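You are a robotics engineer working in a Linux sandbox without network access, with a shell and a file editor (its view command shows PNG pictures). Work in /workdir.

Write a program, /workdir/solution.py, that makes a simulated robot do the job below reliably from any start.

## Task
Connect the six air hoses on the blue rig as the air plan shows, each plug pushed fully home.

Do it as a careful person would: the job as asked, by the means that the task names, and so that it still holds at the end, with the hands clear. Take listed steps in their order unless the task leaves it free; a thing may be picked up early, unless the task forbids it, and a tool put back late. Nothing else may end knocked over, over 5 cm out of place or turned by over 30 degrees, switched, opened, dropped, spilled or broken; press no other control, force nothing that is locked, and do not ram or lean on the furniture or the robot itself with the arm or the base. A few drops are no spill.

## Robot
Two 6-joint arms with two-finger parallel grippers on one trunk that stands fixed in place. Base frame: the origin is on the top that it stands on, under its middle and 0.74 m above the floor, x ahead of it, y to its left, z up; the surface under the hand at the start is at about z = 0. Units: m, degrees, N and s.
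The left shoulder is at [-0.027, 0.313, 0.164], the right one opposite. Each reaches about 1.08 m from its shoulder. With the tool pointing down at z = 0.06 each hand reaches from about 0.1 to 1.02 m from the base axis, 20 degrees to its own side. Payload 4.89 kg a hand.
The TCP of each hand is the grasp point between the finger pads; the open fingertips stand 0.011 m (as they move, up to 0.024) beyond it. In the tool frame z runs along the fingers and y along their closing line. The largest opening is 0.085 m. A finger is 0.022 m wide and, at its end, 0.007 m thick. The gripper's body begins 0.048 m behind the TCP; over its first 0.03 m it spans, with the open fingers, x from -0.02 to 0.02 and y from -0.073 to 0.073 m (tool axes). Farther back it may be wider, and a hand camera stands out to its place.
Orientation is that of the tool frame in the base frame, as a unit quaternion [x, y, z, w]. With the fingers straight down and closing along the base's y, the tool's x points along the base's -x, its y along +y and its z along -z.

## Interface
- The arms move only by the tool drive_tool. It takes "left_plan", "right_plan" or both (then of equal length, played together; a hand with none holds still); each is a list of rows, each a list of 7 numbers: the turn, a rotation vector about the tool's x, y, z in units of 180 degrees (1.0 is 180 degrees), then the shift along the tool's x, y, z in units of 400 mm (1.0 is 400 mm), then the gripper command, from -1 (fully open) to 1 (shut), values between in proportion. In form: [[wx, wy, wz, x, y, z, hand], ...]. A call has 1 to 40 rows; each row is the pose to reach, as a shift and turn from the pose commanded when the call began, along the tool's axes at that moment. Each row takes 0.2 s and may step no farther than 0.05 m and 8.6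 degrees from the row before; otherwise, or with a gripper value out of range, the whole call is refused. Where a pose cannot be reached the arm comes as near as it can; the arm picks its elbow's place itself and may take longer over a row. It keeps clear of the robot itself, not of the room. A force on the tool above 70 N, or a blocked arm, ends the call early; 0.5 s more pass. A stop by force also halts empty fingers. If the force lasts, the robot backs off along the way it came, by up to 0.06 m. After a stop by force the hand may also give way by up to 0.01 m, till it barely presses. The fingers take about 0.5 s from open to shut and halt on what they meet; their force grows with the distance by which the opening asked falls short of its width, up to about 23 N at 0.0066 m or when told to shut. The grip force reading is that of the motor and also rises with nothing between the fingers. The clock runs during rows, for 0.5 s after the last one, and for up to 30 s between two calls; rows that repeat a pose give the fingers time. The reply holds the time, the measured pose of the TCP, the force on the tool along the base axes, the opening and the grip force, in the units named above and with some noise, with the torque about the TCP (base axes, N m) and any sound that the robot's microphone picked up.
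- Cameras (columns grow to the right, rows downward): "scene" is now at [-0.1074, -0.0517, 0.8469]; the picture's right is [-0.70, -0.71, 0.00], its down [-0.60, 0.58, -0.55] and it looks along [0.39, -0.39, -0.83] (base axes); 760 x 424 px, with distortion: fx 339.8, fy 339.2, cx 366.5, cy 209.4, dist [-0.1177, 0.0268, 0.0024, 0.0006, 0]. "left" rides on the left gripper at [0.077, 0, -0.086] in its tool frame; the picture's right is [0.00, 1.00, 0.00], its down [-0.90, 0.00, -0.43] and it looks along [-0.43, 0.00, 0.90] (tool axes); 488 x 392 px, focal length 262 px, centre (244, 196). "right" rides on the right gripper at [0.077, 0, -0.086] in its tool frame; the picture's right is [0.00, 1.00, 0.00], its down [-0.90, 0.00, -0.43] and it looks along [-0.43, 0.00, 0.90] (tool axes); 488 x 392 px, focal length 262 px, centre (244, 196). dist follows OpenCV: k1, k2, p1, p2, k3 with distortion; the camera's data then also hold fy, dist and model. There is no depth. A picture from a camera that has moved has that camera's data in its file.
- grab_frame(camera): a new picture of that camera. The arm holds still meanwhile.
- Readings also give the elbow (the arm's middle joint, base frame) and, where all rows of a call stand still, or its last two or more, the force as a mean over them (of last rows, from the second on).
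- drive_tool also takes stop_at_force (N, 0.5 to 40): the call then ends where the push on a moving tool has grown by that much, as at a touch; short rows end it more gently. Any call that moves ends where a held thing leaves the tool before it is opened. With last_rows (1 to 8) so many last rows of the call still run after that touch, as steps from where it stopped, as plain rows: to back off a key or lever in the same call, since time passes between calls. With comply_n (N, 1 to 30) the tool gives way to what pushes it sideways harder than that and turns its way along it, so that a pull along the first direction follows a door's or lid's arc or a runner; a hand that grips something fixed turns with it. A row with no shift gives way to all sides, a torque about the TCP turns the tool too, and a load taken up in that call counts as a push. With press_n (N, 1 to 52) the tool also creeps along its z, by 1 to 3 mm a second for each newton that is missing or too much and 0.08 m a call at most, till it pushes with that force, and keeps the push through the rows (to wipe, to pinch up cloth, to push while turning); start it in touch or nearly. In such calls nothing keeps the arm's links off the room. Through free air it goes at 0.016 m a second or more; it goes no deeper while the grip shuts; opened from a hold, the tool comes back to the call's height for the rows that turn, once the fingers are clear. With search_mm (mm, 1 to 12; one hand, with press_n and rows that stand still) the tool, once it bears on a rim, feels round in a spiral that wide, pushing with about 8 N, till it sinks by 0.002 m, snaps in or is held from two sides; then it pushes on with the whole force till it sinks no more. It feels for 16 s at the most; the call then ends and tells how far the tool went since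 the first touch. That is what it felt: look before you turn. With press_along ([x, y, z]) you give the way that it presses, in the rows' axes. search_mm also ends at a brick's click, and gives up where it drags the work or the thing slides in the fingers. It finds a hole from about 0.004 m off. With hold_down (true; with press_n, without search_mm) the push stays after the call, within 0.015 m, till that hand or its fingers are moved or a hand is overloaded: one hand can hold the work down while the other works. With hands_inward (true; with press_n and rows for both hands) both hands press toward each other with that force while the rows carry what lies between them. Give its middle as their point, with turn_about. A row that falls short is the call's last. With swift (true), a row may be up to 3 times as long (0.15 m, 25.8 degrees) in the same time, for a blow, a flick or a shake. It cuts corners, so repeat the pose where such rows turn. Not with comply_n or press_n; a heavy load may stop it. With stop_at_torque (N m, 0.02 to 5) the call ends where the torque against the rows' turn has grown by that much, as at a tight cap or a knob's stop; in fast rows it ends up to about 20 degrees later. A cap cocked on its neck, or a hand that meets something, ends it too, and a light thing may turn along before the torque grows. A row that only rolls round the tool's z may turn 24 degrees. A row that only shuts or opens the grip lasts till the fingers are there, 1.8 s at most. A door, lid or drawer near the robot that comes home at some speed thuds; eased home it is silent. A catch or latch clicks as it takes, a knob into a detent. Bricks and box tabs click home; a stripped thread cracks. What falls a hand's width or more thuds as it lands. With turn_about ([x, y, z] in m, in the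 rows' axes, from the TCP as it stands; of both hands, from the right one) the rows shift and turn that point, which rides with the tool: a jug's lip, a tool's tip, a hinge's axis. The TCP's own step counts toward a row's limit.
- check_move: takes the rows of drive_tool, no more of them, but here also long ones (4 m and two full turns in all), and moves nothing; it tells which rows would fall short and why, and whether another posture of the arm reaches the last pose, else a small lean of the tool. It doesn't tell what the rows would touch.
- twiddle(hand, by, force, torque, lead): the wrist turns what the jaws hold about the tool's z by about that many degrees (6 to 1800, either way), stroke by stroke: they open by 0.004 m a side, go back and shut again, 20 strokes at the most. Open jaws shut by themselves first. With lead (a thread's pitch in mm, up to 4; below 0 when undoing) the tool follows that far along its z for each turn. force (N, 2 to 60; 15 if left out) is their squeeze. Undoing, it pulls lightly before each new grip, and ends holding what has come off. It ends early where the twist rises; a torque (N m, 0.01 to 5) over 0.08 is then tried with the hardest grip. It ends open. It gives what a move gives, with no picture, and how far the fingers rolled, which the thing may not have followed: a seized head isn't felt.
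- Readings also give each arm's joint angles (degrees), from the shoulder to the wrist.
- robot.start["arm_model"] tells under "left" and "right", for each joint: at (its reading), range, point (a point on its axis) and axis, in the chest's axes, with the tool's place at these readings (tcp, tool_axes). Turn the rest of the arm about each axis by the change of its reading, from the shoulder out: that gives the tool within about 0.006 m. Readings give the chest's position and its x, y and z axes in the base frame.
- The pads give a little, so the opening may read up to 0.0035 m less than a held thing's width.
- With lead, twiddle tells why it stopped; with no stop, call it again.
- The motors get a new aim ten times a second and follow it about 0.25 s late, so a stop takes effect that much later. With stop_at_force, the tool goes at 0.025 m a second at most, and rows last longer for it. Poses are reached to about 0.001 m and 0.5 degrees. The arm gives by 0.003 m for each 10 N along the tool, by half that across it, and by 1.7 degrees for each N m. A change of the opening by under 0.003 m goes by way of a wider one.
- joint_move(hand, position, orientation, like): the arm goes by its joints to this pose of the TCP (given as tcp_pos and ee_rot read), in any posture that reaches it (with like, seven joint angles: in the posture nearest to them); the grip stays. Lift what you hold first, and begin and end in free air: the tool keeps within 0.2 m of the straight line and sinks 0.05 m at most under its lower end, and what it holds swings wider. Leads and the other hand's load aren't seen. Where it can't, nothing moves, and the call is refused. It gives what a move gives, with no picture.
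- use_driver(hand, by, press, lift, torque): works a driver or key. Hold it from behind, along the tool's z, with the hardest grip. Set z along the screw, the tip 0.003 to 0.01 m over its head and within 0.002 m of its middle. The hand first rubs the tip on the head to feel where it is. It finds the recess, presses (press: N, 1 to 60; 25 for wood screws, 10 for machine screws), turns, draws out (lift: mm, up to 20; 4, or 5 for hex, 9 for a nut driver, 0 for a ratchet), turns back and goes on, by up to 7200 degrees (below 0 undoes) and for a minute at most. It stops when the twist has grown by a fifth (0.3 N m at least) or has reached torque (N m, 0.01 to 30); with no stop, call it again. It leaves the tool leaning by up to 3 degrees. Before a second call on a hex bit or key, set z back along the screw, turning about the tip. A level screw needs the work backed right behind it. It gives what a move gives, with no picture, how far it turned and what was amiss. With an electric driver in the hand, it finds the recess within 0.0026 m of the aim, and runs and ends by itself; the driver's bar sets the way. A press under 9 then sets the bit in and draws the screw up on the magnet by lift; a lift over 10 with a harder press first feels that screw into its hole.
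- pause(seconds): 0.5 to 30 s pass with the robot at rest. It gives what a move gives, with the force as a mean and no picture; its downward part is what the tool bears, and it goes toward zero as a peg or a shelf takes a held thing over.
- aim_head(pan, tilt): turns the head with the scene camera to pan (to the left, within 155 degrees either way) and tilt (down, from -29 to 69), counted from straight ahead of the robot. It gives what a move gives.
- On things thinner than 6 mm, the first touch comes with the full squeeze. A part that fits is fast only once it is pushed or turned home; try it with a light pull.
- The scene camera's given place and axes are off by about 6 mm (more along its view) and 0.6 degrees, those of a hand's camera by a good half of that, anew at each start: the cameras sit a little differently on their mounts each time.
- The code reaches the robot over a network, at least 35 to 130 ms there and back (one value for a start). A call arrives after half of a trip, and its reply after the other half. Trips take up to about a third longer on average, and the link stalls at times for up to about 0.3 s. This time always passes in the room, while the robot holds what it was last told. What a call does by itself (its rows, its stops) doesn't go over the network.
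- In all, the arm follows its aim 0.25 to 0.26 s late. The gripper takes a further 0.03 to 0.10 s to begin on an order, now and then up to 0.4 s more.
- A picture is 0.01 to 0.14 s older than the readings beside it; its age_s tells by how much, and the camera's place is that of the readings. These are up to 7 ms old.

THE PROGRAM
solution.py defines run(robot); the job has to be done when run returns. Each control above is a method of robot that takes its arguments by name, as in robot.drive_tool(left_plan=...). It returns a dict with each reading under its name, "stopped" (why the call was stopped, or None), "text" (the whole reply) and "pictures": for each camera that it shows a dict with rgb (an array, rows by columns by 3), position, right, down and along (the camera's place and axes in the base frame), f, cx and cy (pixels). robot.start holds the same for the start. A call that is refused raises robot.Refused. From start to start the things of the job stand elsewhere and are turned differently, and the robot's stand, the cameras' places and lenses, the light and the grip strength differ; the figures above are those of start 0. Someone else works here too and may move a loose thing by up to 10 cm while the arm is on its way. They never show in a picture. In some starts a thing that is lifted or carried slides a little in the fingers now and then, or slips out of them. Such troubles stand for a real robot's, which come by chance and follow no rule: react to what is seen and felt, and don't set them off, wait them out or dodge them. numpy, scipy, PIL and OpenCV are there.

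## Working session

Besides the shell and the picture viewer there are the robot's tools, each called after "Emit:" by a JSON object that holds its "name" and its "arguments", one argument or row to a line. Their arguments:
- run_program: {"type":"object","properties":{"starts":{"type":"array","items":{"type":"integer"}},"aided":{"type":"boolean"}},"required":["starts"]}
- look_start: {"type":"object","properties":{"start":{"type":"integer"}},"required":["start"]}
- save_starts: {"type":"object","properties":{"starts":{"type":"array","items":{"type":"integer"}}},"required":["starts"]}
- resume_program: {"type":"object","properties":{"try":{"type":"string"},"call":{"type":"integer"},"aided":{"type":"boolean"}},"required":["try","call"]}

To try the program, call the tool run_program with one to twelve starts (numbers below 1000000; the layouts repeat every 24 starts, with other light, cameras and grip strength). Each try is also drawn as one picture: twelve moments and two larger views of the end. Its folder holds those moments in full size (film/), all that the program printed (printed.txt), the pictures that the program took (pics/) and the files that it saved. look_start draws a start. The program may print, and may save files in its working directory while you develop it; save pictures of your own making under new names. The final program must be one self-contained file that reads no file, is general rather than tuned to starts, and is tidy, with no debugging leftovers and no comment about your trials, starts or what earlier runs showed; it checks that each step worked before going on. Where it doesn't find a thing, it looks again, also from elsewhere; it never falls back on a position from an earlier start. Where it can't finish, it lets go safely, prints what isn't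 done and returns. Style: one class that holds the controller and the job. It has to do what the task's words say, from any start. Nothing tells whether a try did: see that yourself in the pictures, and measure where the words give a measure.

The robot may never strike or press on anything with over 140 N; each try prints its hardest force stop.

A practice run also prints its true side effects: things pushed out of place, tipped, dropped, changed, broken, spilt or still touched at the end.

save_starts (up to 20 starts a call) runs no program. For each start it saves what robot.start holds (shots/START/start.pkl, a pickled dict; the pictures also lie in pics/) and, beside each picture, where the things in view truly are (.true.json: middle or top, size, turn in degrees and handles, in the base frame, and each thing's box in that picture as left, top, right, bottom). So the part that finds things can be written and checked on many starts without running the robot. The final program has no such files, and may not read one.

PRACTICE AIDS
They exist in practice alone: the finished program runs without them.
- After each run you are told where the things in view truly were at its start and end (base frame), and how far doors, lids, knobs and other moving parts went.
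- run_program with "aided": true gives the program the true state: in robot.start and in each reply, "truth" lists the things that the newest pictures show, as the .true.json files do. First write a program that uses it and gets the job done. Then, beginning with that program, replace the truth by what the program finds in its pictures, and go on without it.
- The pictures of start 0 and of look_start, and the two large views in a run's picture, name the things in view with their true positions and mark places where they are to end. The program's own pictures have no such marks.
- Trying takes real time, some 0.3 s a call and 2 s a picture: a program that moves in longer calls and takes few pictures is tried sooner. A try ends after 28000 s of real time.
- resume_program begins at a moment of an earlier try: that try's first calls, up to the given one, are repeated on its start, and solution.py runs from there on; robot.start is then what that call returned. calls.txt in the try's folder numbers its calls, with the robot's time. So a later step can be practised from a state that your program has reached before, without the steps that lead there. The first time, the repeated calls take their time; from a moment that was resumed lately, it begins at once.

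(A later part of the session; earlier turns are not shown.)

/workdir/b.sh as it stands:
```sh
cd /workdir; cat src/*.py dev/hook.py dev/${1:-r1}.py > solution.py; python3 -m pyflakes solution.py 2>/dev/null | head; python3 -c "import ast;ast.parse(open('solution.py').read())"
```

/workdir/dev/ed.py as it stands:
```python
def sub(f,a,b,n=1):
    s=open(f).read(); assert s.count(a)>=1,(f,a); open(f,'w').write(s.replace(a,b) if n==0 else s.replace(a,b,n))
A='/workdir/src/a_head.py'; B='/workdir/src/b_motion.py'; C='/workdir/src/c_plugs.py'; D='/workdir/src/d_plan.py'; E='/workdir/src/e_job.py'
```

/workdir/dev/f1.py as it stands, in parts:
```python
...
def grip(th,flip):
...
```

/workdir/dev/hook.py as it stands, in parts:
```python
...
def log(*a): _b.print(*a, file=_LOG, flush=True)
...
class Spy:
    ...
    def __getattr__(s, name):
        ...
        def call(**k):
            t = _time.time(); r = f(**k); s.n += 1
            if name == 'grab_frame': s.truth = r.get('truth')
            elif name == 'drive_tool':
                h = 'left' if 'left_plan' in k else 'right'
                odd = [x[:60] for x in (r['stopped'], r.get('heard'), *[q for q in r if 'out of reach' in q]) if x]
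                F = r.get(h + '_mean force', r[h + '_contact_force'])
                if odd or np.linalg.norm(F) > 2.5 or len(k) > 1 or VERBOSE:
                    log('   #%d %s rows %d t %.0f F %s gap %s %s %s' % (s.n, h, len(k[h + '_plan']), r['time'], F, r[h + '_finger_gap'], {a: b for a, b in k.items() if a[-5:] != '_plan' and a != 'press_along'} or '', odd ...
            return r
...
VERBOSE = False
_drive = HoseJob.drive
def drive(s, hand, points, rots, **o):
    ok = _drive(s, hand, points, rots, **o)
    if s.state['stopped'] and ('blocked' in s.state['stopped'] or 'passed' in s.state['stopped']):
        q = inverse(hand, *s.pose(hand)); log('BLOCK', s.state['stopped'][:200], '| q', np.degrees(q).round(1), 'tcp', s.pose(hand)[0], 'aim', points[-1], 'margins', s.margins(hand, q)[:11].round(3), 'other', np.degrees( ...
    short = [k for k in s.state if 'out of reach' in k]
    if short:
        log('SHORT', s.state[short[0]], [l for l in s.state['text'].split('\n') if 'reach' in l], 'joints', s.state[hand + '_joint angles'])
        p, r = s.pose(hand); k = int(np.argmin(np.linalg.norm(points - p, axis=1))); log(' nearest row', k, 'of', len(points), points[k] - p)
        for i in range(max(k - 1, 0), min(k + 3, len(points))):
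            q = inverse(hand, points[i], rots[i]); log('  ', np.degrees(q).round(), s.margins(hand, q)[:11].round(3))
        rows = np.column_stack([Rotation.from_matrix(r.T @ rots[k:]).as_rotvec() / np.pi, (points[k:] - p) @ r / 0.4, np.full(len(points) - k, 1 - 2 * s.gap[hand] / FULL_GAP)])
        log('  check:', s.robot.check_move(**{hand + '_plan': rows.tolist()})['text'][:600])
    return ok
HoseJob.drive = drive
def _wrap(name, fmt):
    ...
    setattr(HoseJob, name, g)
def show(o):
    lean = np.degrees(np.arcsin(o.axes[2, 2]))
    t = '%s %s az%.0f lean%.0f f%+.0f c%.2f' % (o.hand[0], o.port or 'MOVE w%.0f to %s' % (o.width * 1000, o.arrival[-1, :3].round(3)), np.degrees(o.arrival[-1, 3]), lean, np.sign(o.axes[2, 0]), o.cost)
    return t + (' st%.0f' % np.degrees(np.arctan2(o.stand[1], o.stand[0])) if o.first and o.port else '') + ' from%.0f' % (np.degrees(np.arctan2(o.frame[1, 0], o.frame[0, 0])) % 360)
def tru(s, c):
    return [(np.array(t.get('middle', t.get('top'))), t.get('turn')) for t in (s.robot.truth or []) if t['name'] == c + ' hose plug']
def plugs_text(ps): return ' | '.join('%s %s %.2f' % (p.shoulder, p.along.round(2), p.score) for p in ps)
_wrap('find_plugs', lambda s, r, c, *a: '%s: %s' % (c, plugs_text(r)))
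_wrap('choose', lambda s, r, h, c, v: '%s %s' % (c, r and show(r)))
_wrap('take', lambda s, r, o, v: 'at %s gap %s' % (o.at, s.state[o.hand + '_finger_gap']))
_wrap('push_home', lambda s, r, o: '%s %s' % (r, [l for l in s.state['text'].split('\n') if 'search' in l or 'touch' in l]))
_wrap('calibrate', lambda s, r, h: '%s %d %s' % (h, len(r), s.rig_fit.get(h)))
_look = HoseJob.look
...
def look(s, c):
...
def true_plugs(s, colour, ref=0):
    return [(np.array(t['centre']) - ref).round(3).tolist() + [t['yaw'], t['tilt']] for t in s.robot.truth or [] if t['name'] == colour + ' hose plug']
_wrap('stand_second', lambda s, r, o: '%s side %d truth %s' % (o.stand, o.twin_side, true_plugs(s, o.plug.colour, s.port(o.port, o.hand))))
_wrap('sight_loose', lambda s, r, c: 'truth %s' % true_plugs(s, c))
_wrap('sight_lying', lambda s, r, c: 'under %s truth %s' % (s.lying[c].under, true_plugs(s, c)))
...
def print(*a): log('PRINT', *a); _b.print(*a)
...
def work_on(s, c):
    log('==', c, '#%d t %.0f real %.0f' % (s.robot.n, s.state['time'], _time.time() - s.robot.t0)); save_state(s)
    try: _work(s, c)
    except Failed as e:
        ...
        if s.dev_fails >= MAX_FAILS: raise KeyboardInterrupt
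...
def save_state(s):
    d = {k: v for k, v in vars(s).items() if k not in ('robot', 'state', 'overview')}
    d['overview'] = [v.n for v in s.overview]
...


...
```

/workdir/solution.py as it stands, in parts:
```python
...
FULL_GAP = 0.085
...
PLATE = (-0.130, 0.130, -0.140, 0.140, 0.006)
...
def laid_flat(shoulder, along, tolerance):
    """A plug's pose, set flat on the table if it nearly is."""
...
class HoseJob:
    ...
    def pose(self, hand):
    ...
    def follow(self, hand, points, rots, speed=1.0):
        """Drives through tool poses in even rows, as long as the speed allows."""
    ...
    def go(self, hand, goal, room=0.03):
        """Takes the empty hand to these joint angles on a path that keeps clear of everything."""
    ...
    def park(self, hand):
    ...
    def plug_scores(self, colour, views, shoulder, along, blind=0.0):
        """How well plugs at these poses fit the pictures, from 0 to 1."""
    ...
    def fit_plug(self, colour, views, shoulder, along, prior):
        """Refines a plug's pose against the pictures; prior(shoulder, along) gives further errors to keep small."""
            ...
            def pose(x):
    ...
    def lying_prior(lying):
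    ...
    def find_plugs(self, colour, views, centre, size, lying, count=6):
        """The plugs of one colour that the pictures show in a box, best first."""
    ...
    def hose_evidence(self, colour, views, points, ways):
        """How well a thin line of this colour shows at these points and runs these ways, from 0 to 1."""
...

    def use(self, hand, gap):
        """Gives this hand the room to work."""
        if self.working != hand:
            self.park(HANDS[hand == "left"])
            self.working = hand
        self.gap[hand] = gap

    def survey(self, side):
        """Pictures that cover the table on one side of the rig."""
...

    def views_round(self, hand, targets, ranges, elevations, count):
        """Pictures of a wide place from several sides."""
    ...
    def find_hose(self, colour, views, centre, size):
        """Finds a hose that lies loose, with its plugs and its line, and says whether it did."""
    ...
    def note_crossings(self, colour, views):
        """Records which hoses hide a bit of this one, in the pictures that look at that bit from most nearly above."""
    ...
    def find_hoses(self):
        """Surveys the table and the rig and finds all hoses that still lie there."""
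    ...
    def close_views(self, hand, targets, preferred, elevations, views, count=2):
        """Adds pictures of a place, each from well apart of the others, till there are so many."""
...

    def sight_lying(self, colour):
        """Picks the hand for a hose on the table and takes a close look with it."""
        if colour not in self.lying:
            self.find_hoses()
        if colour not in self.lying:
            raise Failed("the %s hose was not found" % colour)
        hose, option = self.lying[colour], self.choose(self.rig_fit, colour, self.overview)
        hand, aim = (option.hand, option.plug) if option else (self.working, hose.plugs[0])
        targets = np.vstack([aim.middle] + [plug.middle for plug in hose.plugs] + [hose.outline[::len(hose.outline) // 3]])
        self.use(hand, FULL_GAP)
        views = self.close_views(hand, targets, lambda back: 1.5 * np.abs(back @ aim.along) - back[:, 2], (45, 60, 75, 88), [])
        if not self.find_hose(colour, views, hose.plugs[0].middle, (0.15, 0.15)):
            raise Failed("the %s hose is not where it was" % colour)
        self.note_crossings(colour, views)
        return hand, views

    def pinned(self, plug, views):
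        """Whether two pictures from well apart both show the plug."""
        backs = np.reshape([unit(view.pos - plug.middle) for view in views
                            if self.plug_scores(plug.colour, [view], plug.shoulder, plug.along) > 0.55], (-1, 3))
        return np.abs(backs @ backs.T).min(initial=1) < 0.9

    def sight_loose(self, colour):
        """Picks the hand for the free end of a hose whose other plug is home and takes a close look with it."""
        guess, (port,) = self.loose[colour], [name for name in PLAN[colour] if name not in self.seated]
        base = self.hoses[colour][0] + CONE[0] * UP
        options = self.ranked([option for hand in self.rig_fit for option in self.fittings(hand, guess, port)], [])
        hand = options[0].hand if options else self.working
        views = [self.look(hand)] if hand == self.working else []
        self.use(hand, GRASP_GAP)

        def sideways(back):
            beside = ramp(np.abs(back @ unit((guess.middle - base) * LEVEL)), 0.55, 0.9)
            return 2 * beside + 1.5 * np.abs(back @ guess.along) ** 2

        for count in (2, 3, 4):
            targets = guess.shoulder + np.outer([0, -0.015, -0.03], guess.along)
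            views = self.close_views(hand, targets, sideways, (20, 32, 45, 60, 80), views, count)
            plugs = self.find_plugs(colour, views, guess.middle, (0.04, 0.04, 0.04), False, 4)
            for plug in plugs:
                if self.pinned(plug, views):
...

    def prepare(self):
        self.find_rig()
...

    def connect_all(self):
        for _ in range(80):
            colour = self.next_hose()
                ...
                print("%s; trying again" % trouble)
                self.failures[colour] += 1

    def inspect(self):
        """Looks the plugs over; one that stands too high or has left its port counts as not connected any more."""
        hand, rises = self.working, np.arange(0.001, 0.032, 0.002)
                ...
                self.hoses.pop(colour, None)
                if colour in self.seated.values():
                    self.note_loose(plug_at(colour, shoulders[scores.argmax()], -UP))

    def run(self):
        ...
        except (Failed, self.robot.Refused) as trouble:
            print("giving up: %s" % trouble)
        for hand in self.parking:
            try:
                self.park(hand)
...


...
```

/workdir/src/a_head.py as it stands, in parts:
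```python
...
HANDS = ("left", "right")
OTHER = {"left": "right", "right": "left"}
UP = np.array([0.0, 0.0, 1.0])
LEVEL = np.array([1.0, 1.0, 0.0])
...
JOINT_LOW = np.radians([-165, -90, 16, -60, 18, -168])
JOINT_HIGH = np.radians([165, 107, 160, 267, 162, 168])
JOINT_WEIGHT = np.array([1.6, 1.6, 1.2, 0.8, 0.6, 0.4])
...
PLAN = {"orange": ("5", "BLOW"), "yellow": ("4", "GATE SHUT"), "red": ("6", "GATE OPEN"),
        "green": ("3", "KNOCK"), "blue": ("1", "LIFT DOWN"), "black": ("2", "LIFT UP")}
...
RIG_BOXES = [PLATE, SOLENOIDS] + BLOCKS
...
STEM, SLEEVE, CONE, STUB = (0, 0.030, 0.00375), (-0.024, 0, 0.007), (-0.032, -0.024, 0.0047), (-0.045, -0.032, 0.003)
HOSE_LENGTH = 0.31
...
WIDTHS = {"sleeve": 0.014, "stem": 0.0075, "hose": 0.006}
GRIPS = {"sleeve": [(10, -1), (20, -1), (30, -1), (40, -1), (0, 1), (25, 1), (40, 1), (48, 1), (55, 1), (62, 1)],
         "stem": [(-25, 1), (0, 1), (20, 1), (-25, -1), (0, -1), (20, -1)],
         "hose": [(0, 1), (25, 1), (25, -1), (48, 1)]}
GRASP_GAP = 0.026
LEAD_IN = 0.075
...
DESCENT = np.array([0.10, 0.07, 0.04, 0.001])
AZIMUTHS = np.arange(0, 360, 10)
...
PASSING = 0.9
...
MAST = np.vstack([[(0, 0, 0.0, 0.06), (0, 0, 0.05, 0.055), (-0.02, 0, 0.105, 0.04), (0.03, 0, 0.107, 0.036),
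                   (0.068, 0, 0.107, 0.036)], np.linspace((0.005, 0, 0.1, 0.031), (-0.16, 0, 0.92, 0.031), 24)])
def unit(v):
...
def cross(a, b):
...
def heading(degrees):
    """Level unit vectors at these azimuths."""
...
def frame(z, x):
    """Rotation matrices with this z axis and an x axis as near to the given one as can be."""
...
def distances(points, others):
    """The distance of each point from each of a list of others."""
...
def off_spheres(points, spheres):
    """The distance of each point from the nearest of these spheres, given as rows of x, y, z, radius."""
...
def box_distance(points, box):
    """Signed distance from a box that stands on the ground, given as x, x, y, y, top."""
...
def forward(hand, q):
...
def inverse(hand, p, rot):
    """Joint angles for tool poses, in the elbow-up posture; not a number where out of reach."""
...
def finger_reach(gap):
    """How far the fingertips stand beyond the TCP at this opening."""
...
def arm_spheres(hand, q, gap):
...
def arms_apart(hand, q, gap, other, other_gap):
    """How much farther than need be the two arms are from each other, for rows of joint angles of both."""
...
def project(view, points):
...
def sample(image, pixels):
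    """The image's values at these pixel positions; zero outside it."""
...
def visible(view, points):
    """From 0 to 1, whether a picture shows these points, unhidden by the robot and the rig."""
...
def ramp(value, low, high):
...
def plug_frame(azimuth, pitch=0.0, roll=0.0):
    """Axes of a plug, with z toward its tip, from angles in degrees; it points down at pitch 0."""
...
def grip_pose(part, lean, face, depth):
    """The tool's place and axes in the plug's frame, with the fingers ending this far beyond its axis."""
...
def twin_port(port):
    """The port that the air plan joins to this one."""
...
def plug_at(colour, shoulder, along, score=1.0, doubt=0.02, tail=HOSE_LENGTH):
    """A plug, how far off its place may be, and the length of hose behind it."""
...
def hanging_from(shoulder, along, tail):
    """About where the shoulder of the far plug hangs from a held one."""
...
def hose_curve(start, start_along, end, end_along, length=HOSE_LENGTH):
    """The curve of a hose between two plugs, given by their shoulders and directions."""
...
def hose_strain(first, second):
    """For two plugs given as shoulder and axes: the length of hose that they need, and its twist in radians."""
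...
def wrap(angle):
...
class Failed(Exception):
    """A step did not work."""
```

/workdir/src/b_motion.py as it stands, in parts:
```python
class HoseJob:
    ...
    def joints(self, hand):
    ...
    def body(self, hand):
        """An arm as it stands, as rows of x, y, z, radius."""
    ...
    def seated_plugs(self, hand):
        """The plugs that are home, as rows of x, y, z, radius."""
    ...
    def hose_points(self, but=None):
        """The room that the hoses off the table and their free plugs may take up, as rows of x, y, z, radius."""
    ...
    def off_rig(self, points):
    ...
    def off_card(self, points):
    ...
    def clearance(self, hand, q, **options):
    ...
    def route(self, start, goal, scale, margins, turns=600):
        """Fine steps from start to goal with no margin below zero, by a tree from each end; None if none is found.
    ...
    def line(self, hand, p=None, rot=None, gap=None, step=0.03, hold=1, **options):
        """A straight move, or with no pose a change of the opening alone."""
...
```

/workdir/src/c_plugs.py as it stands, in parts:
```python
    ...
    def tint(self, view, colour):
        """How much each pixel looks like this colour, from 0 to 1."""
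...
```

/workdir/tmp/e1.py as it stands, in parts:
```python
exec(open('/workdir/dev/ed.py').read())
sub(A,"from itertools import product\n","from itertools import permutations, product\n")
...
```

```bash
cd /workdir; cat > src/d_plan.py <<'EOF'

    # ------------------------------------------------------------------ choosing a grasp

    def arches(self, but=None):
        """The hoses off the table but one, as rows of x, y, z and how much it matters to push them."""
        stiffness = 1 + np.linspace(-1, 1, 31) ** 4
        return [np.column_stack([hose, stiffness * (1 if self.connected(colour) else 3)])
                for colour, hose in self.hoses.items() if colour != but]

    def strewn(self, plug):
        """The loose hoses round something that is to be gripped, in the form of arches."""
        points = np.vstack([np.zeros((0, 3))] + [hose.outline[::2] for hose in self.lying.values()])
        aside = np.linalg.norm(cross(points - plug.middle, plug.along), axis=1)
        distance = np.linalg.norm(points - plug.middle, axis=1)
        points = points[(distance < 0.18) & ((aside > 0.005) | (distance > 0.06))]
        return [np.column_stack([points, np.full(len(points), 3)])] if len(points) else []

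    @staticmethod
    def brushing(hand, q, hoses):
        """For rows of joint angles, a cost for how deeply the hand would push into these hoses."""
        part, centres, radius = arm_spheres(hand, q, GRASP_GAP)
        centres, reach = centres[..., part > 2, :], np.float32(radius[part > 2, None] + 0.007)
        depths = [(reach - distances(centres, hose[:, :3])).max((-2, -3)) * hose[:, 3] for hose in hoses]
        return 30 * sum(depth.max(-1, initial=0) for depth in depths)

    def pose_costs(self, hand, points, rots, hoses, other=None):
        """For rows of poses that the hand passes through: how tight they are; infinite where one isn't possible.

        The other arm counts as parked unless its joint angles are given.
        """
        q = inverse(hand, points, rots)
        fingertips = points[..., 2] + finger_reach(GRASP_GAP) * rots[..., 2, 2] - 0.012 * np.abs(rots[..., 2, 1])
        usable = ((q >= JOINT_LOW) & (q <= JOINT_HIGH)).all((-1, -2)) & (np.abs(np.diff(q, axis=-2)).max((-1, -2)) < 1)
        usable &= ((fingertips > 0) & (rots[..., 2, 2] < 0.3)).all(-1)
        q, out = q[usable], np.full(usable.shape, np.inf)
        if not usable.any():
            return out
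        margins = self.margins(hand, q, GRASP_GAP, other=self.parking[OTHER[hand]] if other is None else other).min(-2)
        cost = 0.5 * ramp(margins[..., 2:9].min(-1), 0.025, 0) + 0.5 * ramp(np.abs(np.sin(q[..., 4])).min(-1), 0.55, 0.3)
        cost += 0.5 * ramp(np.minimum(q - JOINT_LOW, JOINT_HIGH - q).min((-1, -2)), 0.15, 0)
        cost += 0.4 * ramp(margins[..., [1, 10]].min(-1), 0.004, 0)
        free = margins.min(-1) >= 0
        cost[free] += self.brushing(hand, q[free], hoses)
        out[usable] = np.where(free, cost, np.inf)
        return out

    def ground(self, points):
        """The height of the rig or the table under these points."""
        return np.max([box[4] * (box_distance((points - self.rig) * LEVEL - UP, box) < 0) for box in RIG_BOXES], 0)

    def grasps(self, hand, plug, part, hoses, other=None):
        """The ways in which a hand can go in to grip this part of a plug."""
        spot = plug.middle - 0.035 * (part == "hose") * plug.along
        height = spot[2] - self.ground(spot)
        depths = (0.012, 0.007) if height > 0.015 else (np.clip(height - 0.001, 0.002, 0.006),)
        grips = [(*grip_pose(part, *grip, depth), 0.3 * (depth < depths[0])) for grip in GRIPS[part] for depth in depths]
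        at, axes, shallow = map(np.array, zip(*grips))
        frames = frame(plug.along, UP + [1e-3, 0, 0]) @ frame(UP, heading(np.arange(0, 360, 15)))
        way_in = at[:, None] - np.array([[0], [0.035], [LEAD_IN]]) * axes[:, None, :, 2]
        points, rots = plug.shoulder + way_in @ frames.transpose(0, 2, 1)[:, None], frames[:, None] @ axes
        costs = self.pose_costs(hand, points, rots[:, :, None], hoses, other) + shallow
        q = inverse(hand, points[:, :, 0], rots)
        return [SimpleNamespace(cost=costs[i, k], hand=hand, plug=plug, part=part, frame=frames[i], at=at[k], axes=axes[k],
                                q=q[i, k], ready=part != "hose") for i, k in np.argwhere(np.isfinite(costs))]

    def fit_table(self, hand, port, at, axes, second):
        """For each azimuth, the cost of pushing a plug held like this into a port, and the joint angles on the way."""
        key = (hand, port, second, len(self.refused[hand]), *self.seated, at.tobytes(), axes.tobytes())
        if key not in self.fit_tables:
            home, upright = self.port(port, hand), plug_frame(AZIMUTHS)
            way = at - np.vstack([np.outer(DESCENT, UP), np.outer([0.03, LEAD_IN], axes[:, 2])])
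            poses = home + way @ upright.transpose(0, 2, 1), (upright @ axes)[:, None]
            hoses = self.arches(next(colour for colour in PLAN if port in PLAN[colour]))
            hoses += [np.column_stack([hose_curve(self.port(twin_port(port)), -UP, home, -UP), np.ones(31)])] * second
            costs = self.pose_costs(hand, *poses, hoses) + 0.2 * abs(axes[2, 2] - 0.7)
            self.fit_tables[key] = costs, np.nan_to_num(inverse(hand, *poses))
        return self.fit_tables[key]

    def least_fit(self, hand, port, second, grip=None):
        """The least cost of pushing a plug into a port, with this grip or with the best one."""
        grips = [(grip.at, grip.axes)] if grip else [grip_pose("sleeve", *way, 0.007) for way in GRIPS["sleeve"]]
        return min(np.sort(self.fit_table(hand, port, at, axes, second)[0])[:2].mean() for at, axes in grips)

    def fitting_cost(self, hand, colour, grip=None):
        """The least cost of fitting the free plugs of a hose with this hand, the next of them with this grip."""
        return min(self.least_fit(hand, ports[0], len(ports) == 1, grip) + sum(self.least_fit(hand, port, True) for port in ports[1:])
                   for ports in permutations(self.free_ports(colour)))

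    def clutter(self, option, views):
        """How much of other hoses and plugs shows where the fingers would come down."""
        tips = option.at[2] + finger_reach(GRASP_GAP) * option.axes[2, 2]
        beside = option.plug.shoulder + np.array([(-0.003, y, tips + z) for y in (-0.02, -0.016, -0.012, 0.012, 0.016, 0.02)
                                                  for z in np.arange(-0.015, 0.016, 0.003)]) @ option.frame.T
        shares = [np.max([sample(self.tint(view, colour), project(view, beside)) for colour in PLAN], 0).mean()
                  for view in views if visible(view, beside).mean() > 0.9]
        return min(shares, default=0.05)

    def misses(self, option):
        """How often a grasp like this one has failed."""
        return sum(old.hand == option.hand and np.linalg.norm(old.plug.middle - option.plug.middle) < 0.012
                   and old.frame[:, 0] @ option.frame[:, 0] > 0.8 for old in self.missed)

    def handles(self, hose):
        """Places along a lying hose, each as the plug that would be gripped there by its hose."""
        found = []
        for k in range(3, len(hose.line) - 3, 2):
            point, along = hose.line[k], hose.ways[k] * (1 if 2 * k > len(hose.line) else -1)
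            if point[2] < 0.009:
                point, along = point * LEVEL + WIDTHS["hose"] / 2 * UP, unit(along * LEVEL)
            tail = HOSE_LENGTH * max(k / len(hose.line), 1 - k / len(hose.line))
            found += [plug_at(hose.plugs[0].colour, point + 0.047 * along, along, 0.8 * hose.seen[k], tail=tail)] * (hose.seen[k] > 0.4)
        return found

    def choose_pick(self, hands, colour, views):
        """The best way to pick up a hose, or the free end of one; it also settles which hand is to fit the plugs."""
        plugs = [self.loose[colour]] if colour in self.loose else self.lying[colour].plugs
        ideal = {hand: min(self.fitting_cost(hand, colour), 9) for hand in self.rig_fit}
        for parts in (("sleeve", "stem"), ("sleeve", "stem", "hose")):
            options = []
            for hand, part in product(hands, parts):
                fitter = {"sleeve": hand, "stem": OTHER[hand], "hose": min(ideal, key=ideal.get)}[part]
                if ideal.get(fitter, 9) > min(ideal.values()) + 3:
                    continue
                for plug in plugs + (self.handles(self.lying[colour]) if part == "hose" and colour in self.lying else []):
                    for option in self.grasps(hand, plug, part, self.arches() + self.strewn(plug)):
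                        option.fitter, later = fitter, ideal[fitter] + {"sleeve": PASSING, "stem": 0.2, "hose": 2 * PASSING}[part]
                        if part == "sleeve":
                            option.ready = self.fitting_cost(hand, colour, option) < later
                            later = min(later, self.fitting_cost(hand, colour, option))
                        option.cost += later + self.stem_cost(option) + 1 - plug.score + 1.2 * self.misses(option)
                        options.append(option)
            options = sorted(options, key=lambda option: option.cost)[:30]
            for option in options if colour in self.lying else []:
                option.cost += 8 * self.clutter(option, views)
            options.sort(key=lambda option: option.cost)
            best = next((option for option in options if self.lifting(option, option.q) is not None), None)
            if best and best.cost < min(ideal.values()) + 2 * PASSING:
                break
        return best

    @staticmethod
    def stem_cost(option):
        """How much a grip on the stem is in the way of the hand that is to take the sleeve."""
        return (option.part == "stem") * (0.3 * (option.axes[2, 0] < 0) + 0.5 * max(option.axes[2, 2], 0))

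    def catches(self, hand, plug, other, twist):
        """The ways for the empty hand to take the plug that the other one offers at these joint angles, best first."""
        colour, half = plug.colour, len(self.free_ports(plug.colour)) == 1
        hose = np.column_stack([self.hose_to(plug, other), np.full(31, 3)])
        options = self.grasps(hand, plug, "sleeve" if hand == self.fitter else "stem", self.arches(colour) + [hose], other)
        for option in options:
            option.cost += self.stem_cost(option) + self.misses(option) + 0.02 * np.abs(option.q - self.joints(hand)).max() ** 2
            option.cost += self.fitting_cost(hand, colour, option) if hand == self.fitter else 0
        options = sorted([option for option in options if np.isfinite(option.cost)], key=lambda option: option.cost)[:25]
        for option in options if half and hand == self.fitter else []:
            option.cost += self.finishes(option, option.q, twist)[0].min() - self.fitting_cost(hand, colour, option)
        return sorted(options, key=lambda option: option.cost)

    # ------------------------------------------------------------------ choosing where to carry a plug

    def free_ports(self, colour):
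        return [name for name in PLAN[colour] if name not in self.seated]

    def connected(self, colour):
        return not self.free_ports(colour)

    def home(self, colour):
        """The plugs of a hose that are home, each as its shoulder and axes."""
        return [(self.port(name), plug_frame(0)) for name in PLAN[colour] if name in self.seated]

    @staticmethod
    def held_pose(hold, q):
        """The shoulder and axes of a held plug at these joint angles."""
        p, rot = forward(hold.hand, q)
        axes = rot @ hold.axes.T
        return p - axes @ hold.at, axes

    def offered(self, hold, q):
        """The plug that a hand offers to the other: the one it holds if the first is home, else the one that hangs."""
        (shoulder, axes), plug = self.held_pose(hold, q), hold.plug
        if self.home(plug.colour):
            return plug_at(plug.colour, shoulder, axes[:, 2], doubt=0.025)
        return plug_at(plug.colour, hanging_from(shoulder, axes[:, 2], plug.tail), -UP, doubt=0.09)

    def hose_to(self, plug, q=None):
        """The curve of a hose from its plug that is home, or else is held at these joint angles, to this one."""
        ends = self.home(plug.colour) or [self.held_pose(hold, self.joints(hand) if q is None else q)
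                                          for hand, hold in self.held.items()]
        return hose_curve(ends[0][0], ends[0][1][:, 2], plug.shoulder, plug.along)

    def strain(self, moves):
        """For holds with rows of joint angles along the first axis: the length of hose needed, and the twist gained."""
        ends = self.home(moves[0][0].plug.colour) + [self.held_pose(hold, q) for hold, q in moves]
        if len(ends) < 2:
            return np.zeros(moves[0][1].shape[:-1]), np.zeros(moves[0][1].shape[1:-1])
        length, angle = hose_strain(*ends)
        return length + HOSE_LENGTH - min(hold.plug.tail for hold, _ in moves), wrap(np.diff(angle, axis=0)).sum(0)

    def move_costs(self, moves, twist, weight):
        """For holds with their joint angles and goals: the cost of going there straight, and the hose's twist then."""
        t = np.linspace(0, 1, 11).reshape((-1,) + (1,) * moves[0][2].ndim)
        length, gained = self.strain([(hold, q + t * (goals - q)) for hold, q, goals in moves])
        travel = sum(np.abs((goals - q) * JOINT_WEIGHT).max(-1) ** 2 for _, q, goals in moves)
        return 0.04 * travel + weight * (twist + gained) ** 2 + 0.5 * ramp(length.max(0), 0.28, 0.34), twist + gained

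    def finishes(self, hold, q, twist):
        """For each azimuth, the cost of fitting a hose's second plug from these joint angles, and where to go for it."""
        costs, way = self.fit_table(hold.hand, *self.free_ports(hold.plug.colour), hold.at, hold.axes, True)
        return costs + self.move_costs([(hold, q, way[:, 0])], twist, 0.15)[0], way[:, 0]

    def poises(self, hold, shoulders, frames, other=None):
        """Of these poses for a held plug, the possible ones: their joint angles and costs."""
        points, rots = shoulders + frames @ hold.at, frames @ hold.axes
        way = points[:, None] - np.array([[0], [LEAD_IN]]) * rots[:, None, :, 2]
        costs = self.pose_costs(hold.hand, way, rots[:, None], self.arches(hold.plug.colour), other)
        q, costs = inverse(hold.hand, points, rots)[np.isfinite(costs)], costs[np.isfinite(costs)]
        solid, soft = self.load_margins(hold, q, False)
        return q[solid > 0.02], (costs + 1.5 * ramp(soft, 0.05, 0))[solid > 0.02]

    def waiting_places(self, hold, port):
        """Where a hand can hold its plug while the other plug of the hose goes down into a port."""
        bearing, out, height, swing, pitch, roll = self.rng.uniform((0, 0.06, 0.13, -70, 0, 0), (360, 0.24, 0.3, 70, 100, 360),
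                                                                    (9000, 6)).T
        shoulders = self.port(port) * LEVEL + out[:, None] * heading(bearing) + height[:, None] * UP
        frames = plug_frame(bearing + swing, pitch, roll)
        needed = [hose_strain((self.port(port) + rise * UP, plug_frame(0)), (shoulders, frames))[0] for rise in (0, DESCENT[0])]
        keep = np.max(needed, 0) < hold.plug.tail - 0.045
        return self.poises(hold, shoulders[keep], frames[keep])

    def showing_places(self, hold):
        """Where a hand can hold its plug so that the other one hangs in the open between the arms."""
        low, high = (0.25, -0.25, 0.2, 0, 85, 0), (self.rig[0] + 0.2, 0.25, 0.42, 360, 150, 360)
        samples = self.rng.uniform(low, high, (6000, 6))
        tips, frames = samples[:, :3] - STEM[1] * UP, plug_frame(*samples[:, 3:].T)
        keep = np.min([self.off_rig(tips), self.off_card(tips), off_spheres(tips, self.hose_points(hold.plug.colour)),
                       off_spheres(tips, MAST) - 0.08], 0) > 0.12
        return self.poises(hold, (samples[:, :3] - hanging_from(0, frames[..., 2], hold.plug.tail))[keep], frames[keep])

    def meetings(self, hold):
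        """Goals for a hand at which the other one can take the plug that it offers, best first."""
        hand, seats = hold.hand, [name for name in PLAN[hold.plug.colour] if name in self.seated]
        q, costs = self.waiting_places(hold, *seats) if seats else self.showing_places(hold)
        travel, twists = self.move_costs([(hold, self.joints(hand), q)], self.twist, 0.03)
        costs, found = costs + travel, []
        for k in np.argsort(costs + self.rng.uniform(0, 0.6, len(q)))[:40]:
            options = self.catches(OTHER[hand], self.offered(hold, q[k]), q[k], twists[k])
            if options:
                found.append((costs[k] + np.mean([option.cost for option in options[:3]]) + 1 / len(options), {hand: q[k]}))
            if len(found) == 16:
                break
        return sorted(found, key=lambda entry: entry[0])

    def pairings(self):
        """Goals for both hands, one over a port and the other waiting near it, each with that port; best first."""
        hold, helper = self.held[self.fitter], self.held[OTHER[self.fitter]]
        hand, now, found = hold.hand, self.joints(helper.hand), []
        for port in PLAN[hold.plug.colour]:
            costs, way = self.fit_table(hand, port, hold.at, hold.axes, False)
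            if np.isinf(costs).all():
                continue
            costs = costs + min(self.least_fit(hand, twin_port(port), True), 9)
            q, waiting = self.waiting_places(helper, port)
            keep = np.argsort(waiting + 0.04 * np.abs((q - now) * JOINT_WEIGHT).max(-1) ** 2)[:300]
            q, waiting = q[keep], waiting[keep]
            bearings = unit((self.held_pose(helper, q)[0] - self.port(port)) * LEVEL)
            for k in np.argsort(costs)[:min(14, np.isfinite(costs).sum())] if len(q) else []:
                apart = arms_apart(hand, way[k, [0, 3, 5], None], GRASP_GAP, q, GRASP_GAP).min(0)
                moves = [(hold, self.joints(hand), way[k, :1]), (helper, now, q)]
                total = costs[k] + waiting + self.move_costs(moves, self.twist, 0.05)[0] + ramp(apart, 0.05, 0)
                total += ramp(bearings @ heading(AZIMUTHS[k]), 0.1, 0.9) + 99 * (apart < 0.003)
                found += [(total.min(), {hand: way[k, 0], helper.hand: q[total.argmin()]}, port)] * (total.min() < 99)
        return sorted(found, key=lambda entry: entry[0])

    def partings(self, hold):
        """Goals for both hands at which this plug is held where it would hang from the other anyway, best first."""
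        keeper, found = self.held[OTHER[hold.hand]], []
        q, costs = self.showing_places(keeper)
        costs = costs + 0.04 * np.abs((q - self.joints(keeper.hand)) * JOINT_WEIGHT).max(-1) ** 2
        for k in np.argsort(costs)[:16]:
            shoulder, axes = self.held_pose(keeper, q[k])
            frames = plug_frame(*self.rng.uniform(0, (360, 45, 360), (150, 3)).T)
            own, total = self.poises(hold, hanging_from(shoulder, axes[:, 2], hold.plug.tail) + 0.015 * UP, frames, q[k])
            if len(own):
                moves = [(hold, self.joints(hold.hand), own), (keeper, self.joints(keeper.hand), q[k, None])]
                total += costs[k] + self.move_costs(moves, self.twist, 0.05)[0]
                found.append((total.min(), {hold.hand: own[total.argmin()], keeper.hand: q[k]}))
        return sorted(found, key=lambda entry: entry[0])

    # ------------------------------------------------------------------ carrying

    def load_margins(self, hold, q, hanging):
        """The free distance of a held plug, and of one that hangs from it, from solid things and from other hoses."""
        shoulder, axes = self.held_pose(hold, q)
        load, width = [shoulder + t * axes[..., 2] for t in (-0.01, 0.012, 0.028)], [0.008] * 3
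        if hanging:
            far = hanging_from(shoulder, axes[..., 2], hold.plug.tail) - STEM[1] * UP
            load, width = load + [shoulder + t * (far - shoulder) for t in (0.5, 0.75, 1)], width + [0.04] * 3
        load = np.stack(load, -2)
        fixed = np.vstack([self.seated_plugs(hold.hand), MAST] + [self.body(hand)[:4] for hand in HANDS]
                          + [self.body(hand) for hand in HANDS if hand not in self.held])
        solid = np.min([self.off_rig(load), self.off_card(load), load[..., 2], off_spheres(load, fixed)], 0)
        return (solid - width).min(-1), (off_spheres(load, self.hose_points(hold.plug.colour)) - width).min(-1)

    def carry_margins(self, steps, room):
        """The margins of the arms that hold a hose, of its plugs, and of its length, for rows of their joint angles."""
        moves = [(self.held[hand], q) for hand, q in steps.items()]
        hanging = len(self.free_ports(moves[0][0].plug.colour)) > len(moves)
        columns = [HOSE_LENGTH - 0.025 - self.strain(moves)[0]]
        for hold, q in moves:
            solid, soft = self.load_margins(hold, q, hanging)
            columns += [self.margins(hold.hand, q, room=room, other=steps.get(OTHER[hold.hand]), but=hold.plug.colour),
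                        solid, soft if room else solid]
        return np.column_stack(columns)

    def lifting(self, hold, q):
        """Steps that raise a plug from these joint angles till it, or one that hangs from it, is clear; None if none do."""
        hand, (shoulder, _), (p, rot) = hold.hand, self.held_pose(hold, q), forward(hold.hand, q)
        outward = unit((p - self.body(hand)[0, :3]) * LEVEL)
        heights = (0.118, 0.105, shoulder[2] + 0.01) if self.home(hold.plug.colour) else (0.32, 0.22, 0.13, 0.05)
        for height, out in product(heights, (0, 0.07, -0.1)):
            rise = height - shoulder[2]
            if rise < 0.009:
                return q[None]
            steps = inverse(hand, p + np.linspace(0.008 * UP, rise * (UP + 3 * out * outward), 20), rot[None])
            free = self.clearance(hand, steps, gap=WIDTHS["sleeve"], other=self.parking[OTHER[hand]])
            if free.min() > -0.002 and np.abs(np.diff(steps, axis=0)).max() < 0.5:
                return steps
        return None

    def plan_carry(self, entries):
        """The first of these goals to which there is a way that doesn't wind the hose up, and the steps of that way."""
        for room, turns, count in ((0.015, 120, 3), (0.003, 200, 5), (0.0, 300, 8)):
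            for entry in entries[:count]:
                hands = list(entry[1])

                def parted(q):
                    return {hand: q[:, 6 * k:6 * k + 6] for k, hand in enumerate(hands)}

                start, goal = np.concatenate([self.joints(hand) for hand in hands]), np.concatenate(list(entry[1].values()))
                steps = self.route(start, goal, np.tile(JOINT_WEIGHT, len(hands)), lambda q: self.carry_margins(parted(q), room), turns)
                if steps is not None:
                    twist = self.twist + self.strain([(self.held[hand], q) for hand, q in parted(steps).items()])[1]
                    if abs(twist) < max(4.2, abs(self.twist)) or not room:
                        return entry, parted(steps), twist
        raise Failed("no way to carry the hose on")
EOF
```

```text
(no output)
```

```bash
cd /workdir; cat > tmp/e2.py <<'EOF'
exec(open('/workdir/dev/ed.py').read())
s=open(E).read()
a=s.index("    def use(self"); b=s.index("    def survey")
s=s[:a]+'''    def use(self, hand, gap):
        """Gives this hand the room to work, unless the other one holds a plug."""
        if OTHER[hand] not in self.held:
            self.park(OTHER[hand])
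        self.working, self.gap[hand] = hand, gap

'''+s[b:]
a=s.index("    def sight_lying"); b=s.index("    def prepare")
s=s[:a]+'''    def sight_lying(self, colour):
        """Picks the hand for a hose on the table and takes a close look with it."""
        if colour not in self.lying:
            self.find_hoses()
        if colour not in self.lying:
            raise Failed("the %s hose was not found" % colour)
        hose, option = self.lying[colour], self.choose_pick(HANDS, colour, self.overview)
        hand, aim = (option.hand, option.plug) if option else (self.working, hose.plugs[0])
        targets = np.vstack([aim.middle] + [plug.middle for plug in hose.plugs] + [hose.outline[::len(hose.outline) // 3]])
        self.use(hand, FULL_GAP)
        views = self.close_views(hand, targets, lambda back: 1.5 * np.abs(back @ aim.along) - back[:, 2], (45, 60, 75, 88), [])
        if not self.find_hose(colour, views, hose.plugs[0].middle, (0.15, 0.15)):
            raise Failed("the %s hose is not where it was" % colour)
        self.note_crossings(colour, views)
        return hand, views

    def pinned(self, plug, views):
        """Whether two pictures from well apart both show the plug."""
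        backs = np.reshape([unit(view.pos - plug.middle) for view in views
                            if self.plug_scores(plug.colour, [view], plug.shoulder, plug.along) > 0.5], (-1, 3))
        return np.abs(backs @ backs.T).min(initial=1) < 0.9

    def sight_plug(self, hand, colour):
        """Measures the pose of a hose's free or offered plug, from close by. Returns the pictures, or None if it isn't there."""
        guess, views = self.loose[colour], []
        self.use(hand, GRASP_GAP)
        for count in (2, 3, 4, 5):
            targets = guess.shoulder + np.outer([0, -0.015, -0.03], guess.along)
            views = self.close_views(hand, targets, lambda back: 1.5 * (back @ guess.along) ** 2, (5, 20, 32, 45, 60, 80), views, count)
            plugs = self.find_plugs(colour, views, guess.middle, np.full(3, max(guess.doubt, 0.03)), False, 4)
            for plug in plugs:
                if self.pinned(plug, views):
                    self.note_loose(plug)
                    return views
            if plugs and plugs[0].score > 0.45:
                guess = plug_at(colour, plugs[0].shoulder, plugs[0].along, doubt=max(guess.doubt * 0.7, 0.03))
            elif count > 2:
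                break
        return None

    def sight_loose(self, colour):
        """Picks the hand for the free end of a hose whose other plug is home and takes a close look with it."""
        if colour not in self.loose:
            self.search_loose(colour)
        option = self.choose_pick(HANDS, colour, [])
        hand = option.hand if option else self.working
        views = self.sight_plug(hand, colour)
        if views is None:
            self.mistaken.append(self.loose.pop(colour).middle)
            raise Failed("the free %s plug was not where it was expected" % colour)
        return hand, views

    def search_loose(self, colour):
        """Looks for the free plug of a half connected hose everywhere within the hose's reach."""
        base = self.home(colour)[0][0] * LEVEL
        hand = min(self.rig_fit, key=lambda hand: np.linalg.norm(self.body(hand)[0, :3] - base) + 0.1 * self.rng.random())
        views = self.views_round(hand, base + 0.14 * heading(np.arange(0, 360, 30)) + 0.02 * UP, (0.4, 0.46), (50, 65, 85), 4)
        plugs = []
        for height, size, lying in ((0.07, (0.1, 0.1, 0.063), False), (0.07, (0.31, 0.31, 0.063), False), (0.007, (0.31, 0.31, 0), True)):
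            plugs += self.find_plugs(colour, views, base + height * UP, size, lying, 5) if views else []
        if not plugs:
            raise Failed("the free %s plug was not found" % colour)
        plug = max(plugs, key=lambda plug: plug.score - 0.25 * sum(np.linalg.norm(plug.middle - place) < 0.02 for place in self.mistaken))
        self.note_loose(plug_at(colour, plug.shoulder, plug.along, doubt=0.04))

    def note_loose(self, plug):
        """Records where the plug is that is to be taken next, and the hose that leads to it."""
        self.loose[plug.colour], self.hoses[plug.colour] = plug, self.hose_to(plug)

    def note_held(self):
        """Records where the hose in the hands is."""
        hold = list(self.held.values())[-1]
        colour = hold.plug.colour
        if len(self.held) == 1:
            self.note_loose(self.offered(hold, self.joints(hold.hand)))
        else:
            shoulder, axes = self.held_pose(hold, self.joints(hold.hand))
            self.loose.pop(colour, None)
            self.hoses[colour] = self.hose_to(plug_at(colour, shoulder, axes[:, 2]))

    # ------------------------------------------------------------------ handling a plug

    def sight_again(self, option, views):
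        """The pose of what is to be gripped, from one more picture taken just before it."""
        plug, view = option.plug, self.look(option.hand)
        if plug.tail < HOSE_LENGTH:
            shifts = np.arange(-0.008, 0.0081, 0.001)[:, None] * option.frame[:, 1]
            points = plug.shoulder + shifts[:, None] - np.outer([0.039, 0.047, 0.055], plug.along)
            scores = self.hose_evidence(plug.colour, [view], points, plug.along).mean(-1)
            shoulder, along, score = plug.shoulder + shifts[scores.argmax()], plug.along, scores.max()
        else:
            prior = self.lying_prior(plug.middle[2] < 0.01)
            shoulder, along = self.fit_plug(plug.colour, views + [view], plug.shoulder, plug.along, prior)
            score = sample(self.tint(view, plug.colour), project(view, shoulder - np.outer([0.005, 0.012, 0.019], along))).max()
            shoulder, along = laid_flat(shoulder, along, 0.0015)
        if score < 0.25 and visible(view, plug.middle) > 0.9:
            raise Failed("the %s hose is no longer there" % plug.colour)
        return shoulder, along

    def take(self, option, views):
        """Goes in to grip, and records how the thing sits in the fingers."""
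        hand, rot = option.hand, option.frame @ option.axes
        self.use(hand, GRASP_GAP)
        try:
            self.go(hand, inverse(hand, option.plug.shoulder + option.frame @ option.at - LEAD_IN * rot[:, 2], rot), room=0.02)
            shoulder, along = self.sight_again(option, views)
            axes = frame(along, option.frame[:, 0])
            goal, rot = shoulder + axes @ option.at, axes @ option.axes
            self.line(hand, goal - 0.03 * rot[:, 2], rot, hold=0, stop_at_force=8)
            if not self.line(hand, goal, step=0.005, hold=2, stop_at_force=8):
                self.line(hand, self.aim[hand][0] - 0.001 * rot[:, 2])
            p, rot = self.pose(hand)
            if np.linalg.norm(p - goal) < 0.004:
                self.line(hand, gap=0.0, hold=1)
            if not self.holds(option):
                self.let_go(hand)
                raise Failed("the %s hose was missed" % option.plug.colour)
        except Failed:
            self.missed.append(option)
            raise
        flat = [1, 0, 1]
        option.at, option.axes = (p - shoulder) @ axes * flat, frame(rot[:, 2] @ axes * flat, rot[:, 0] @ axes * flat)
        self.held[hand] = option

    def holds(self, hold):
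        """Whether the fingers have what they were meant to take."""
        excess = self.state[hold.hand + "_finger_gap"] - WIDTHS[hold.part]
        return self.gap[hold.hand] == 0 and -0.0035 < excess < 0.0015

    def let_go(self, hand):
        """Opens the fingers a little and draws them back along themselves."""
        self.held.pop(hand, None)
        self.line(hand, gap=GRASP_GAP - 0.002, hold=1)
        p, rot = self.aim[hand] = self.pose(hand)
        way = p - np.arange(0.005, LEAD_IN + 0.001, 0.01)[:, None] * rot[:, 2]
        free = self.clearance(hand, inverse(hand, way, rot[None])) > -0.006
        self.line(hand, way[max(np.argmin(np.append(free, False)) - 1, 0)], step=0.02, hold=0, stop_at_force=10)

    def check_holds(self):
        """Notes which hands have lost their plug."""
        for hand, hold in list(self.held.items()):
            gap, colour = self.state[hand + "_finger_gap"], hold.plug.colour
            if gap < 0.002:
                self.let_go(hand)
                self.forget(colour)
                raise Failed("the %s hose slipped from the %s hand" % (colour, hand))
            if not self.holds(hold):
                hold.ready = False

    def forget(self, colour):
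        """Records that a plug has left a hand and has gone where it would."""
        self.loose.pop(colour, None)
        if self.held:
            self.note_held()
        elif not self.home(colour):
            self.hoses.pop(colour, None)

    def haul(self, steps, speed=0.6):
        """Moves the hands that hold a hose through these steps."""
        whole = self.follow(steps, speed, list(self.held.values())[0].plug.colour)
        self.check_holds()
        self.note_held()
        if not whole:
            raise Failed("the hose was held up on the way")

    def carry(self, entries):
        """Takes the hose to the first of these goals that can be reached, and returns that entry."""
        entry, steps, twist = self.plan_carry(entries)
        self.haul(steps)
        self.twist = twist
        return entry

    def lift(self, hold):
        steps = self.lifting(hold, self.joints(hold.hand))
        if steps is not None and len(steps) > 1:
            self.haul({hold.hand: steps}, 0.4)

    def snapped(self):
        return "snap" in str(self.state.get("heard"))

    def push_home(self, hold, port):
        """Feels the held plug into its port and presses it till it snaps in. Says whether it did."""
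        hand, home = hold.hand, self.port(port, hold.hand)
        axes = frame(-UP, self.aim[hand][1] @ hold.axes[0])
        seated, rot = home + axes @ hold.at, axes @ hold.axes
        for shift in (0, 0.006, -0.006, 0.012, -0.012):
            self.line(hand, seated + (STEM[1] + 0.005) * UP + shift * axes[:, 0], rot, step=0.01, hold=2, stop_at_force=6)
            self.check_holds()
            self.line(hand, hold=0, press_n=18, search_mm=6, press_along=(self.aim[hand][1].T @ -UP).tolist())
            for loosen in (False, True):
                height = self.pose(hand)[0][2] - seated[2]
                if self.snapped() or height > 0.021:
                    break
                self.check_holds()
                if loosen:
                    self.line(hand, gap=WIDTHS["sleeve"] + 0.004, hold=1)
                    self.line(hand, gap=0.0, hold=1)
                self.line(hand, self.aim[hand][0] - (max(height, 0) + 0.012) * UP, step=0.002, stop_at_force=18)
            if self.snapped():
                return True
            self.check_holds()
            self.line(hand, self.aim[hand][0] + (STEM[1] + 0.006 - height) * UP, step=0.005, stop_at_force=12)
        self.line(hand, seated + DESCENT[0] * UP, step=0.01, stop_at_force=10)
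        return False

    def set_down(self):
        """Lowers whatever the hands hold as far as they can go, and lets it go."""
        for hand, hold in list(self.held.items()):
            p, rot = self.aim[hand]
            way = p - np.arange(0, 0.8, 0.01)[:, None] * UP
            q = inverse(hand, way, rot[None])
            free = (self.clearance(hand, q) > -0.002) & (np.abs(np.gradient(q, axis=0)).max(-1) < 0.2)
            self.line(hand, way[max(np.argmin(np.append(free, False)) - 1, 0)], step=0.01, stop_at_force=4)
            self.let_go(hand)
            self.forget(hold.plug.colour)

    # ------------------------------------------------------------------ the job

    def pick_up(self, colour):
        """Takes a hose from the table, or its free end from wherever that has come to rest."""
        hand, views = (self.sight_loose if self.home(colour) else self.sight_lying)(colour)
        if colour != self.next_hose():
            return
        option = self.choose_pick([hand], colour, views)
        if option is None:
            raise Failed("no way to take the %s hose" % colour)
        self.take(option, views)
        self.fitter, self.twist = option.fitter, 0.0
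        self.lying.pop(colour, None)

    def pass_on(self, hold):
        """One hand offers a plug and the other takes it."""
        colour, taker = hold.plug.colour, OTHER[hold.hand]
        self.carry(self.meetings(hold))
        views = self.sight_plug(taker, colour)
        self.check_holds()
        if views is None:
            raise Failed("the offered %s plug was not seen" % colour)
        options = self.catches(taker, self.loose[colour], self.joints(hold.hand), self.twist)
        if not options:
            raise Failed("no way to take the offered %s plug" % colour)
        self.take(options[0], views)
        if self.home(colour):
            self.let_go(hold.hand)
        else:
            self.twist = 0.0
        self.note_held()

    def fit(self, hold):
        """Pushes a plug home, while the other hand holds the other end if that isn't home yet."""
        colour, hold.ready = hold.plug.colour, False
        if self.home(colour):
            costs, goals = self.finishes(hold, self.joints(hold.hand), self.twist)
            entries = [(costs[k], {hold.hand: goals[k]}, *self.free_ports(colour)) for k in np.argsort(costs) if np.isfinite(costs[k])]
        else:
            entries = self.pairings()
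        port = self.carry(entries)[2]
        if not self.push_home(hold, port):
            raise Failed("the %s plug did not go in" % colour)
        self.seated[port] = colour
        self.let_go(hold.hand)
        if self.held:
            self.note_held()
        else:
            self.loose.pop(colour)
            self.hoses[colour] = hose_curve(self.port(port), -UP, self.port(twin_port(port)), -UP)

    def work_on(self, colour):
        """Does the next step with a hose."""
        holds = sorted(self.held.values(), key=lambda hold: (hold.ready, hold.hand != self.fitter))
        if not holds:
            return self.pick_up(colour)
        hold = holds[0]
        if len(holds) == 1:
            self.lift(hold)
            self.use(hold.hand, 0.0)
        if hold.ready and hold.hand == self.fitter and len(holds) == len(self.free_ports(colour)):
            self.fit(hold)
        elif len(holds) == 1:
            self.pass_on(hold)
        else:
            self.carry(self.partings(hold))
            self.let_go(hold.hand)
            self.note_held()

    def next_hose(self):
        """The hose to work on: first one that is begun, then one on the rig, and none that another lies over."""
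        def rank(colour):
            hose = self.lying.get(colour)
            covered = hose is not None and any(name in self.lying for name in hose.under)
            on_rig = hose is not None and (self.ground(hose.outline) > PLATE[4]).sum() > 5
            return self.failures[colour] // 5 + covered - 0.5 * on_rig - 2 * len(self.home(colour))

        for hold in self.held.values():
            return hold.plug.colour
        return min((colour for colour in PLAN if not self.connected(colour) and self.failures[colour] < 20), key=rank, default=None)

'''+s[b:]
s=s.replace("for _ in range(80):","for _ in range(200):")
s=s.replace('''                self.failures[colour] += 1
''','''                self.failures[colour] += 1
                if self.failures[colour] % 5 == 0:
                    self.set_down()
''')
s=s.replace('''                if colour in self.seated.values():
                    self.note_loose(plug_at(colour, shoulders[scores.argmax()], -UP))''','''                if self.home(colour):
                    self.note_loose(plug_at(colour, shoulders[scores.argmax()], -UP))''')
s=s.replace('''            print("giving up: %s" % trouble)
''','''            print("giving up: %s" % trouble)
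        self.set_down()
''')
open(E,'w').write(s)

H='/workdir/dev/hook.py'
s=open(H).read()
s=s.replace('''def drive(s, hand, points, rots, **o):
    ok = _drive(s, hand, points, rots, **o)
''','''def drive(s, poses, **o):
    ok = _drive(s, poses, **o); hand = next(iter(poses)); points, rots = poses[hand]
''')
a=s.index("        p, r = s.pose(hand); k = int(np.argmin"); b=s.index("    return ok")
s=s[:a]+"        for h in poses: q = inverse(h, *s.pose(h)); log('  ', h, np.degrees(q).round(), s.margins(h, q)[:11].round(3))\n"+s[b:]
s=s.replace("log('SHORT', s.state[short[0]], [l for l in s.state['text'].split('\\n') if 'reach' in l], 'joints', s.state[hand + '_joint angles'])","log('SHORT', [l for l in s.state['text'].split('\\n') if 'reach' in l])")
s=s.replace("np.linalg.norm(F) > 2.5 or len(k) > 1 or VERBOSE","np.linalg.norm(F) > 3 or VERBOSE")
a=s.index("def show(o)"); b=s.index("def tru(")
s=s[:a]+'''def show(o):
    return '%s %s lean%.0f f%+.0f c%.2f%s from%.0f' % (o.hand[0], o.part, np.degrees(np.arcsin(o.axes[2, 2])), np.sign(o.axes[2, 0]), o.cost, '' if o.ready else ' UNREADY', np.degrees(np.arctan2(-(o.frame @ o.axes)[1, 2], -(o.frame @ o.axes)[0, 2])) % 360)
def where(s):
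    t = []
    for h, hold in s.held.items():
        p, ax = s.held_pose(hold, s.joints(h)); t.append('%s %s %s' % (h[0], p.round(3), ax[:, 2].round(2)))
    return ' '.join(t)
'''+s[b:]
s=s.replace("_wrap('choose', lambda s, r, h, c, v: '%s %s' % (c, r and show(r)))","_wrap('choose_pick', lambda s, r, h, c, v: '%s %s' % (c, r and show(r) + ' fitter ' + r.fitter))\n_wrap('carry', lambda s, r, e: 'c%.2f (%d of %d) %s %s twist %.0f' % (r[0], [x is r for x in e].index(True), len(e), r[2:] or '', where(s), np.degrees(s.twist)))")
s=s.replace("""_wrap('take', lambda s, r, o, v: 'at %s gap %s' % (o.at, s.state[o.hand + '_finger_gap']))""","""_wrap('take', lambda s, r, o, v: '%s gap %s' % (show(o), s.state[o.hand + '_finger_gap']))""")
s=s.replace("""_wrap('push_home', lambda s, r, o: '%s %s' % (r, [l for l in s.state['text'].split('\\n') if 'search' in l or 'touch' in l]))""","""_wrap('push_home', lambda s, r, o, p: '%s %s %s' % (p, r, [l[-28:] for l in s.state['text'].split('\\n') if 'search' in l or 'touch' in l]))""")
s=s.replace("""_wrap('stand_second', lambda s, r, o: '%s side %d truth %s' % (o.stand, o.twin_side, true_plugs(s, o.plug.colour, s.port(o.port, o.hand))))
_wrap('sight_loose', lambda s, r, c: 'truth %s' % true_plugs(s, c))""","""_wrap('sight_plug', lambda s, r, h, c: '%s truth %s' % (r and [v.n for v in r], true_plugs(s, c)))""")
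s=s.replace("log('==', c, '#%d t %.0f real %.0f' % (s.robot.n, s.state['time'], _time.time() - s.robot.t0))","log('==', c, '#%d t %.0f' % (s.robot.n, s.state['time']))")
s=s.replace("if k not in ('robot', 'state', 'overview')}","if k not in ('robot', 'state', 'overview', 'fit_tables')}")
open(H,'w').write(s)
EOF
python3 tmp/e2.py; sh b.sh; python3 -m pyflakes solution.py | head
```

```text
python3.13: No module named pyflakes
```

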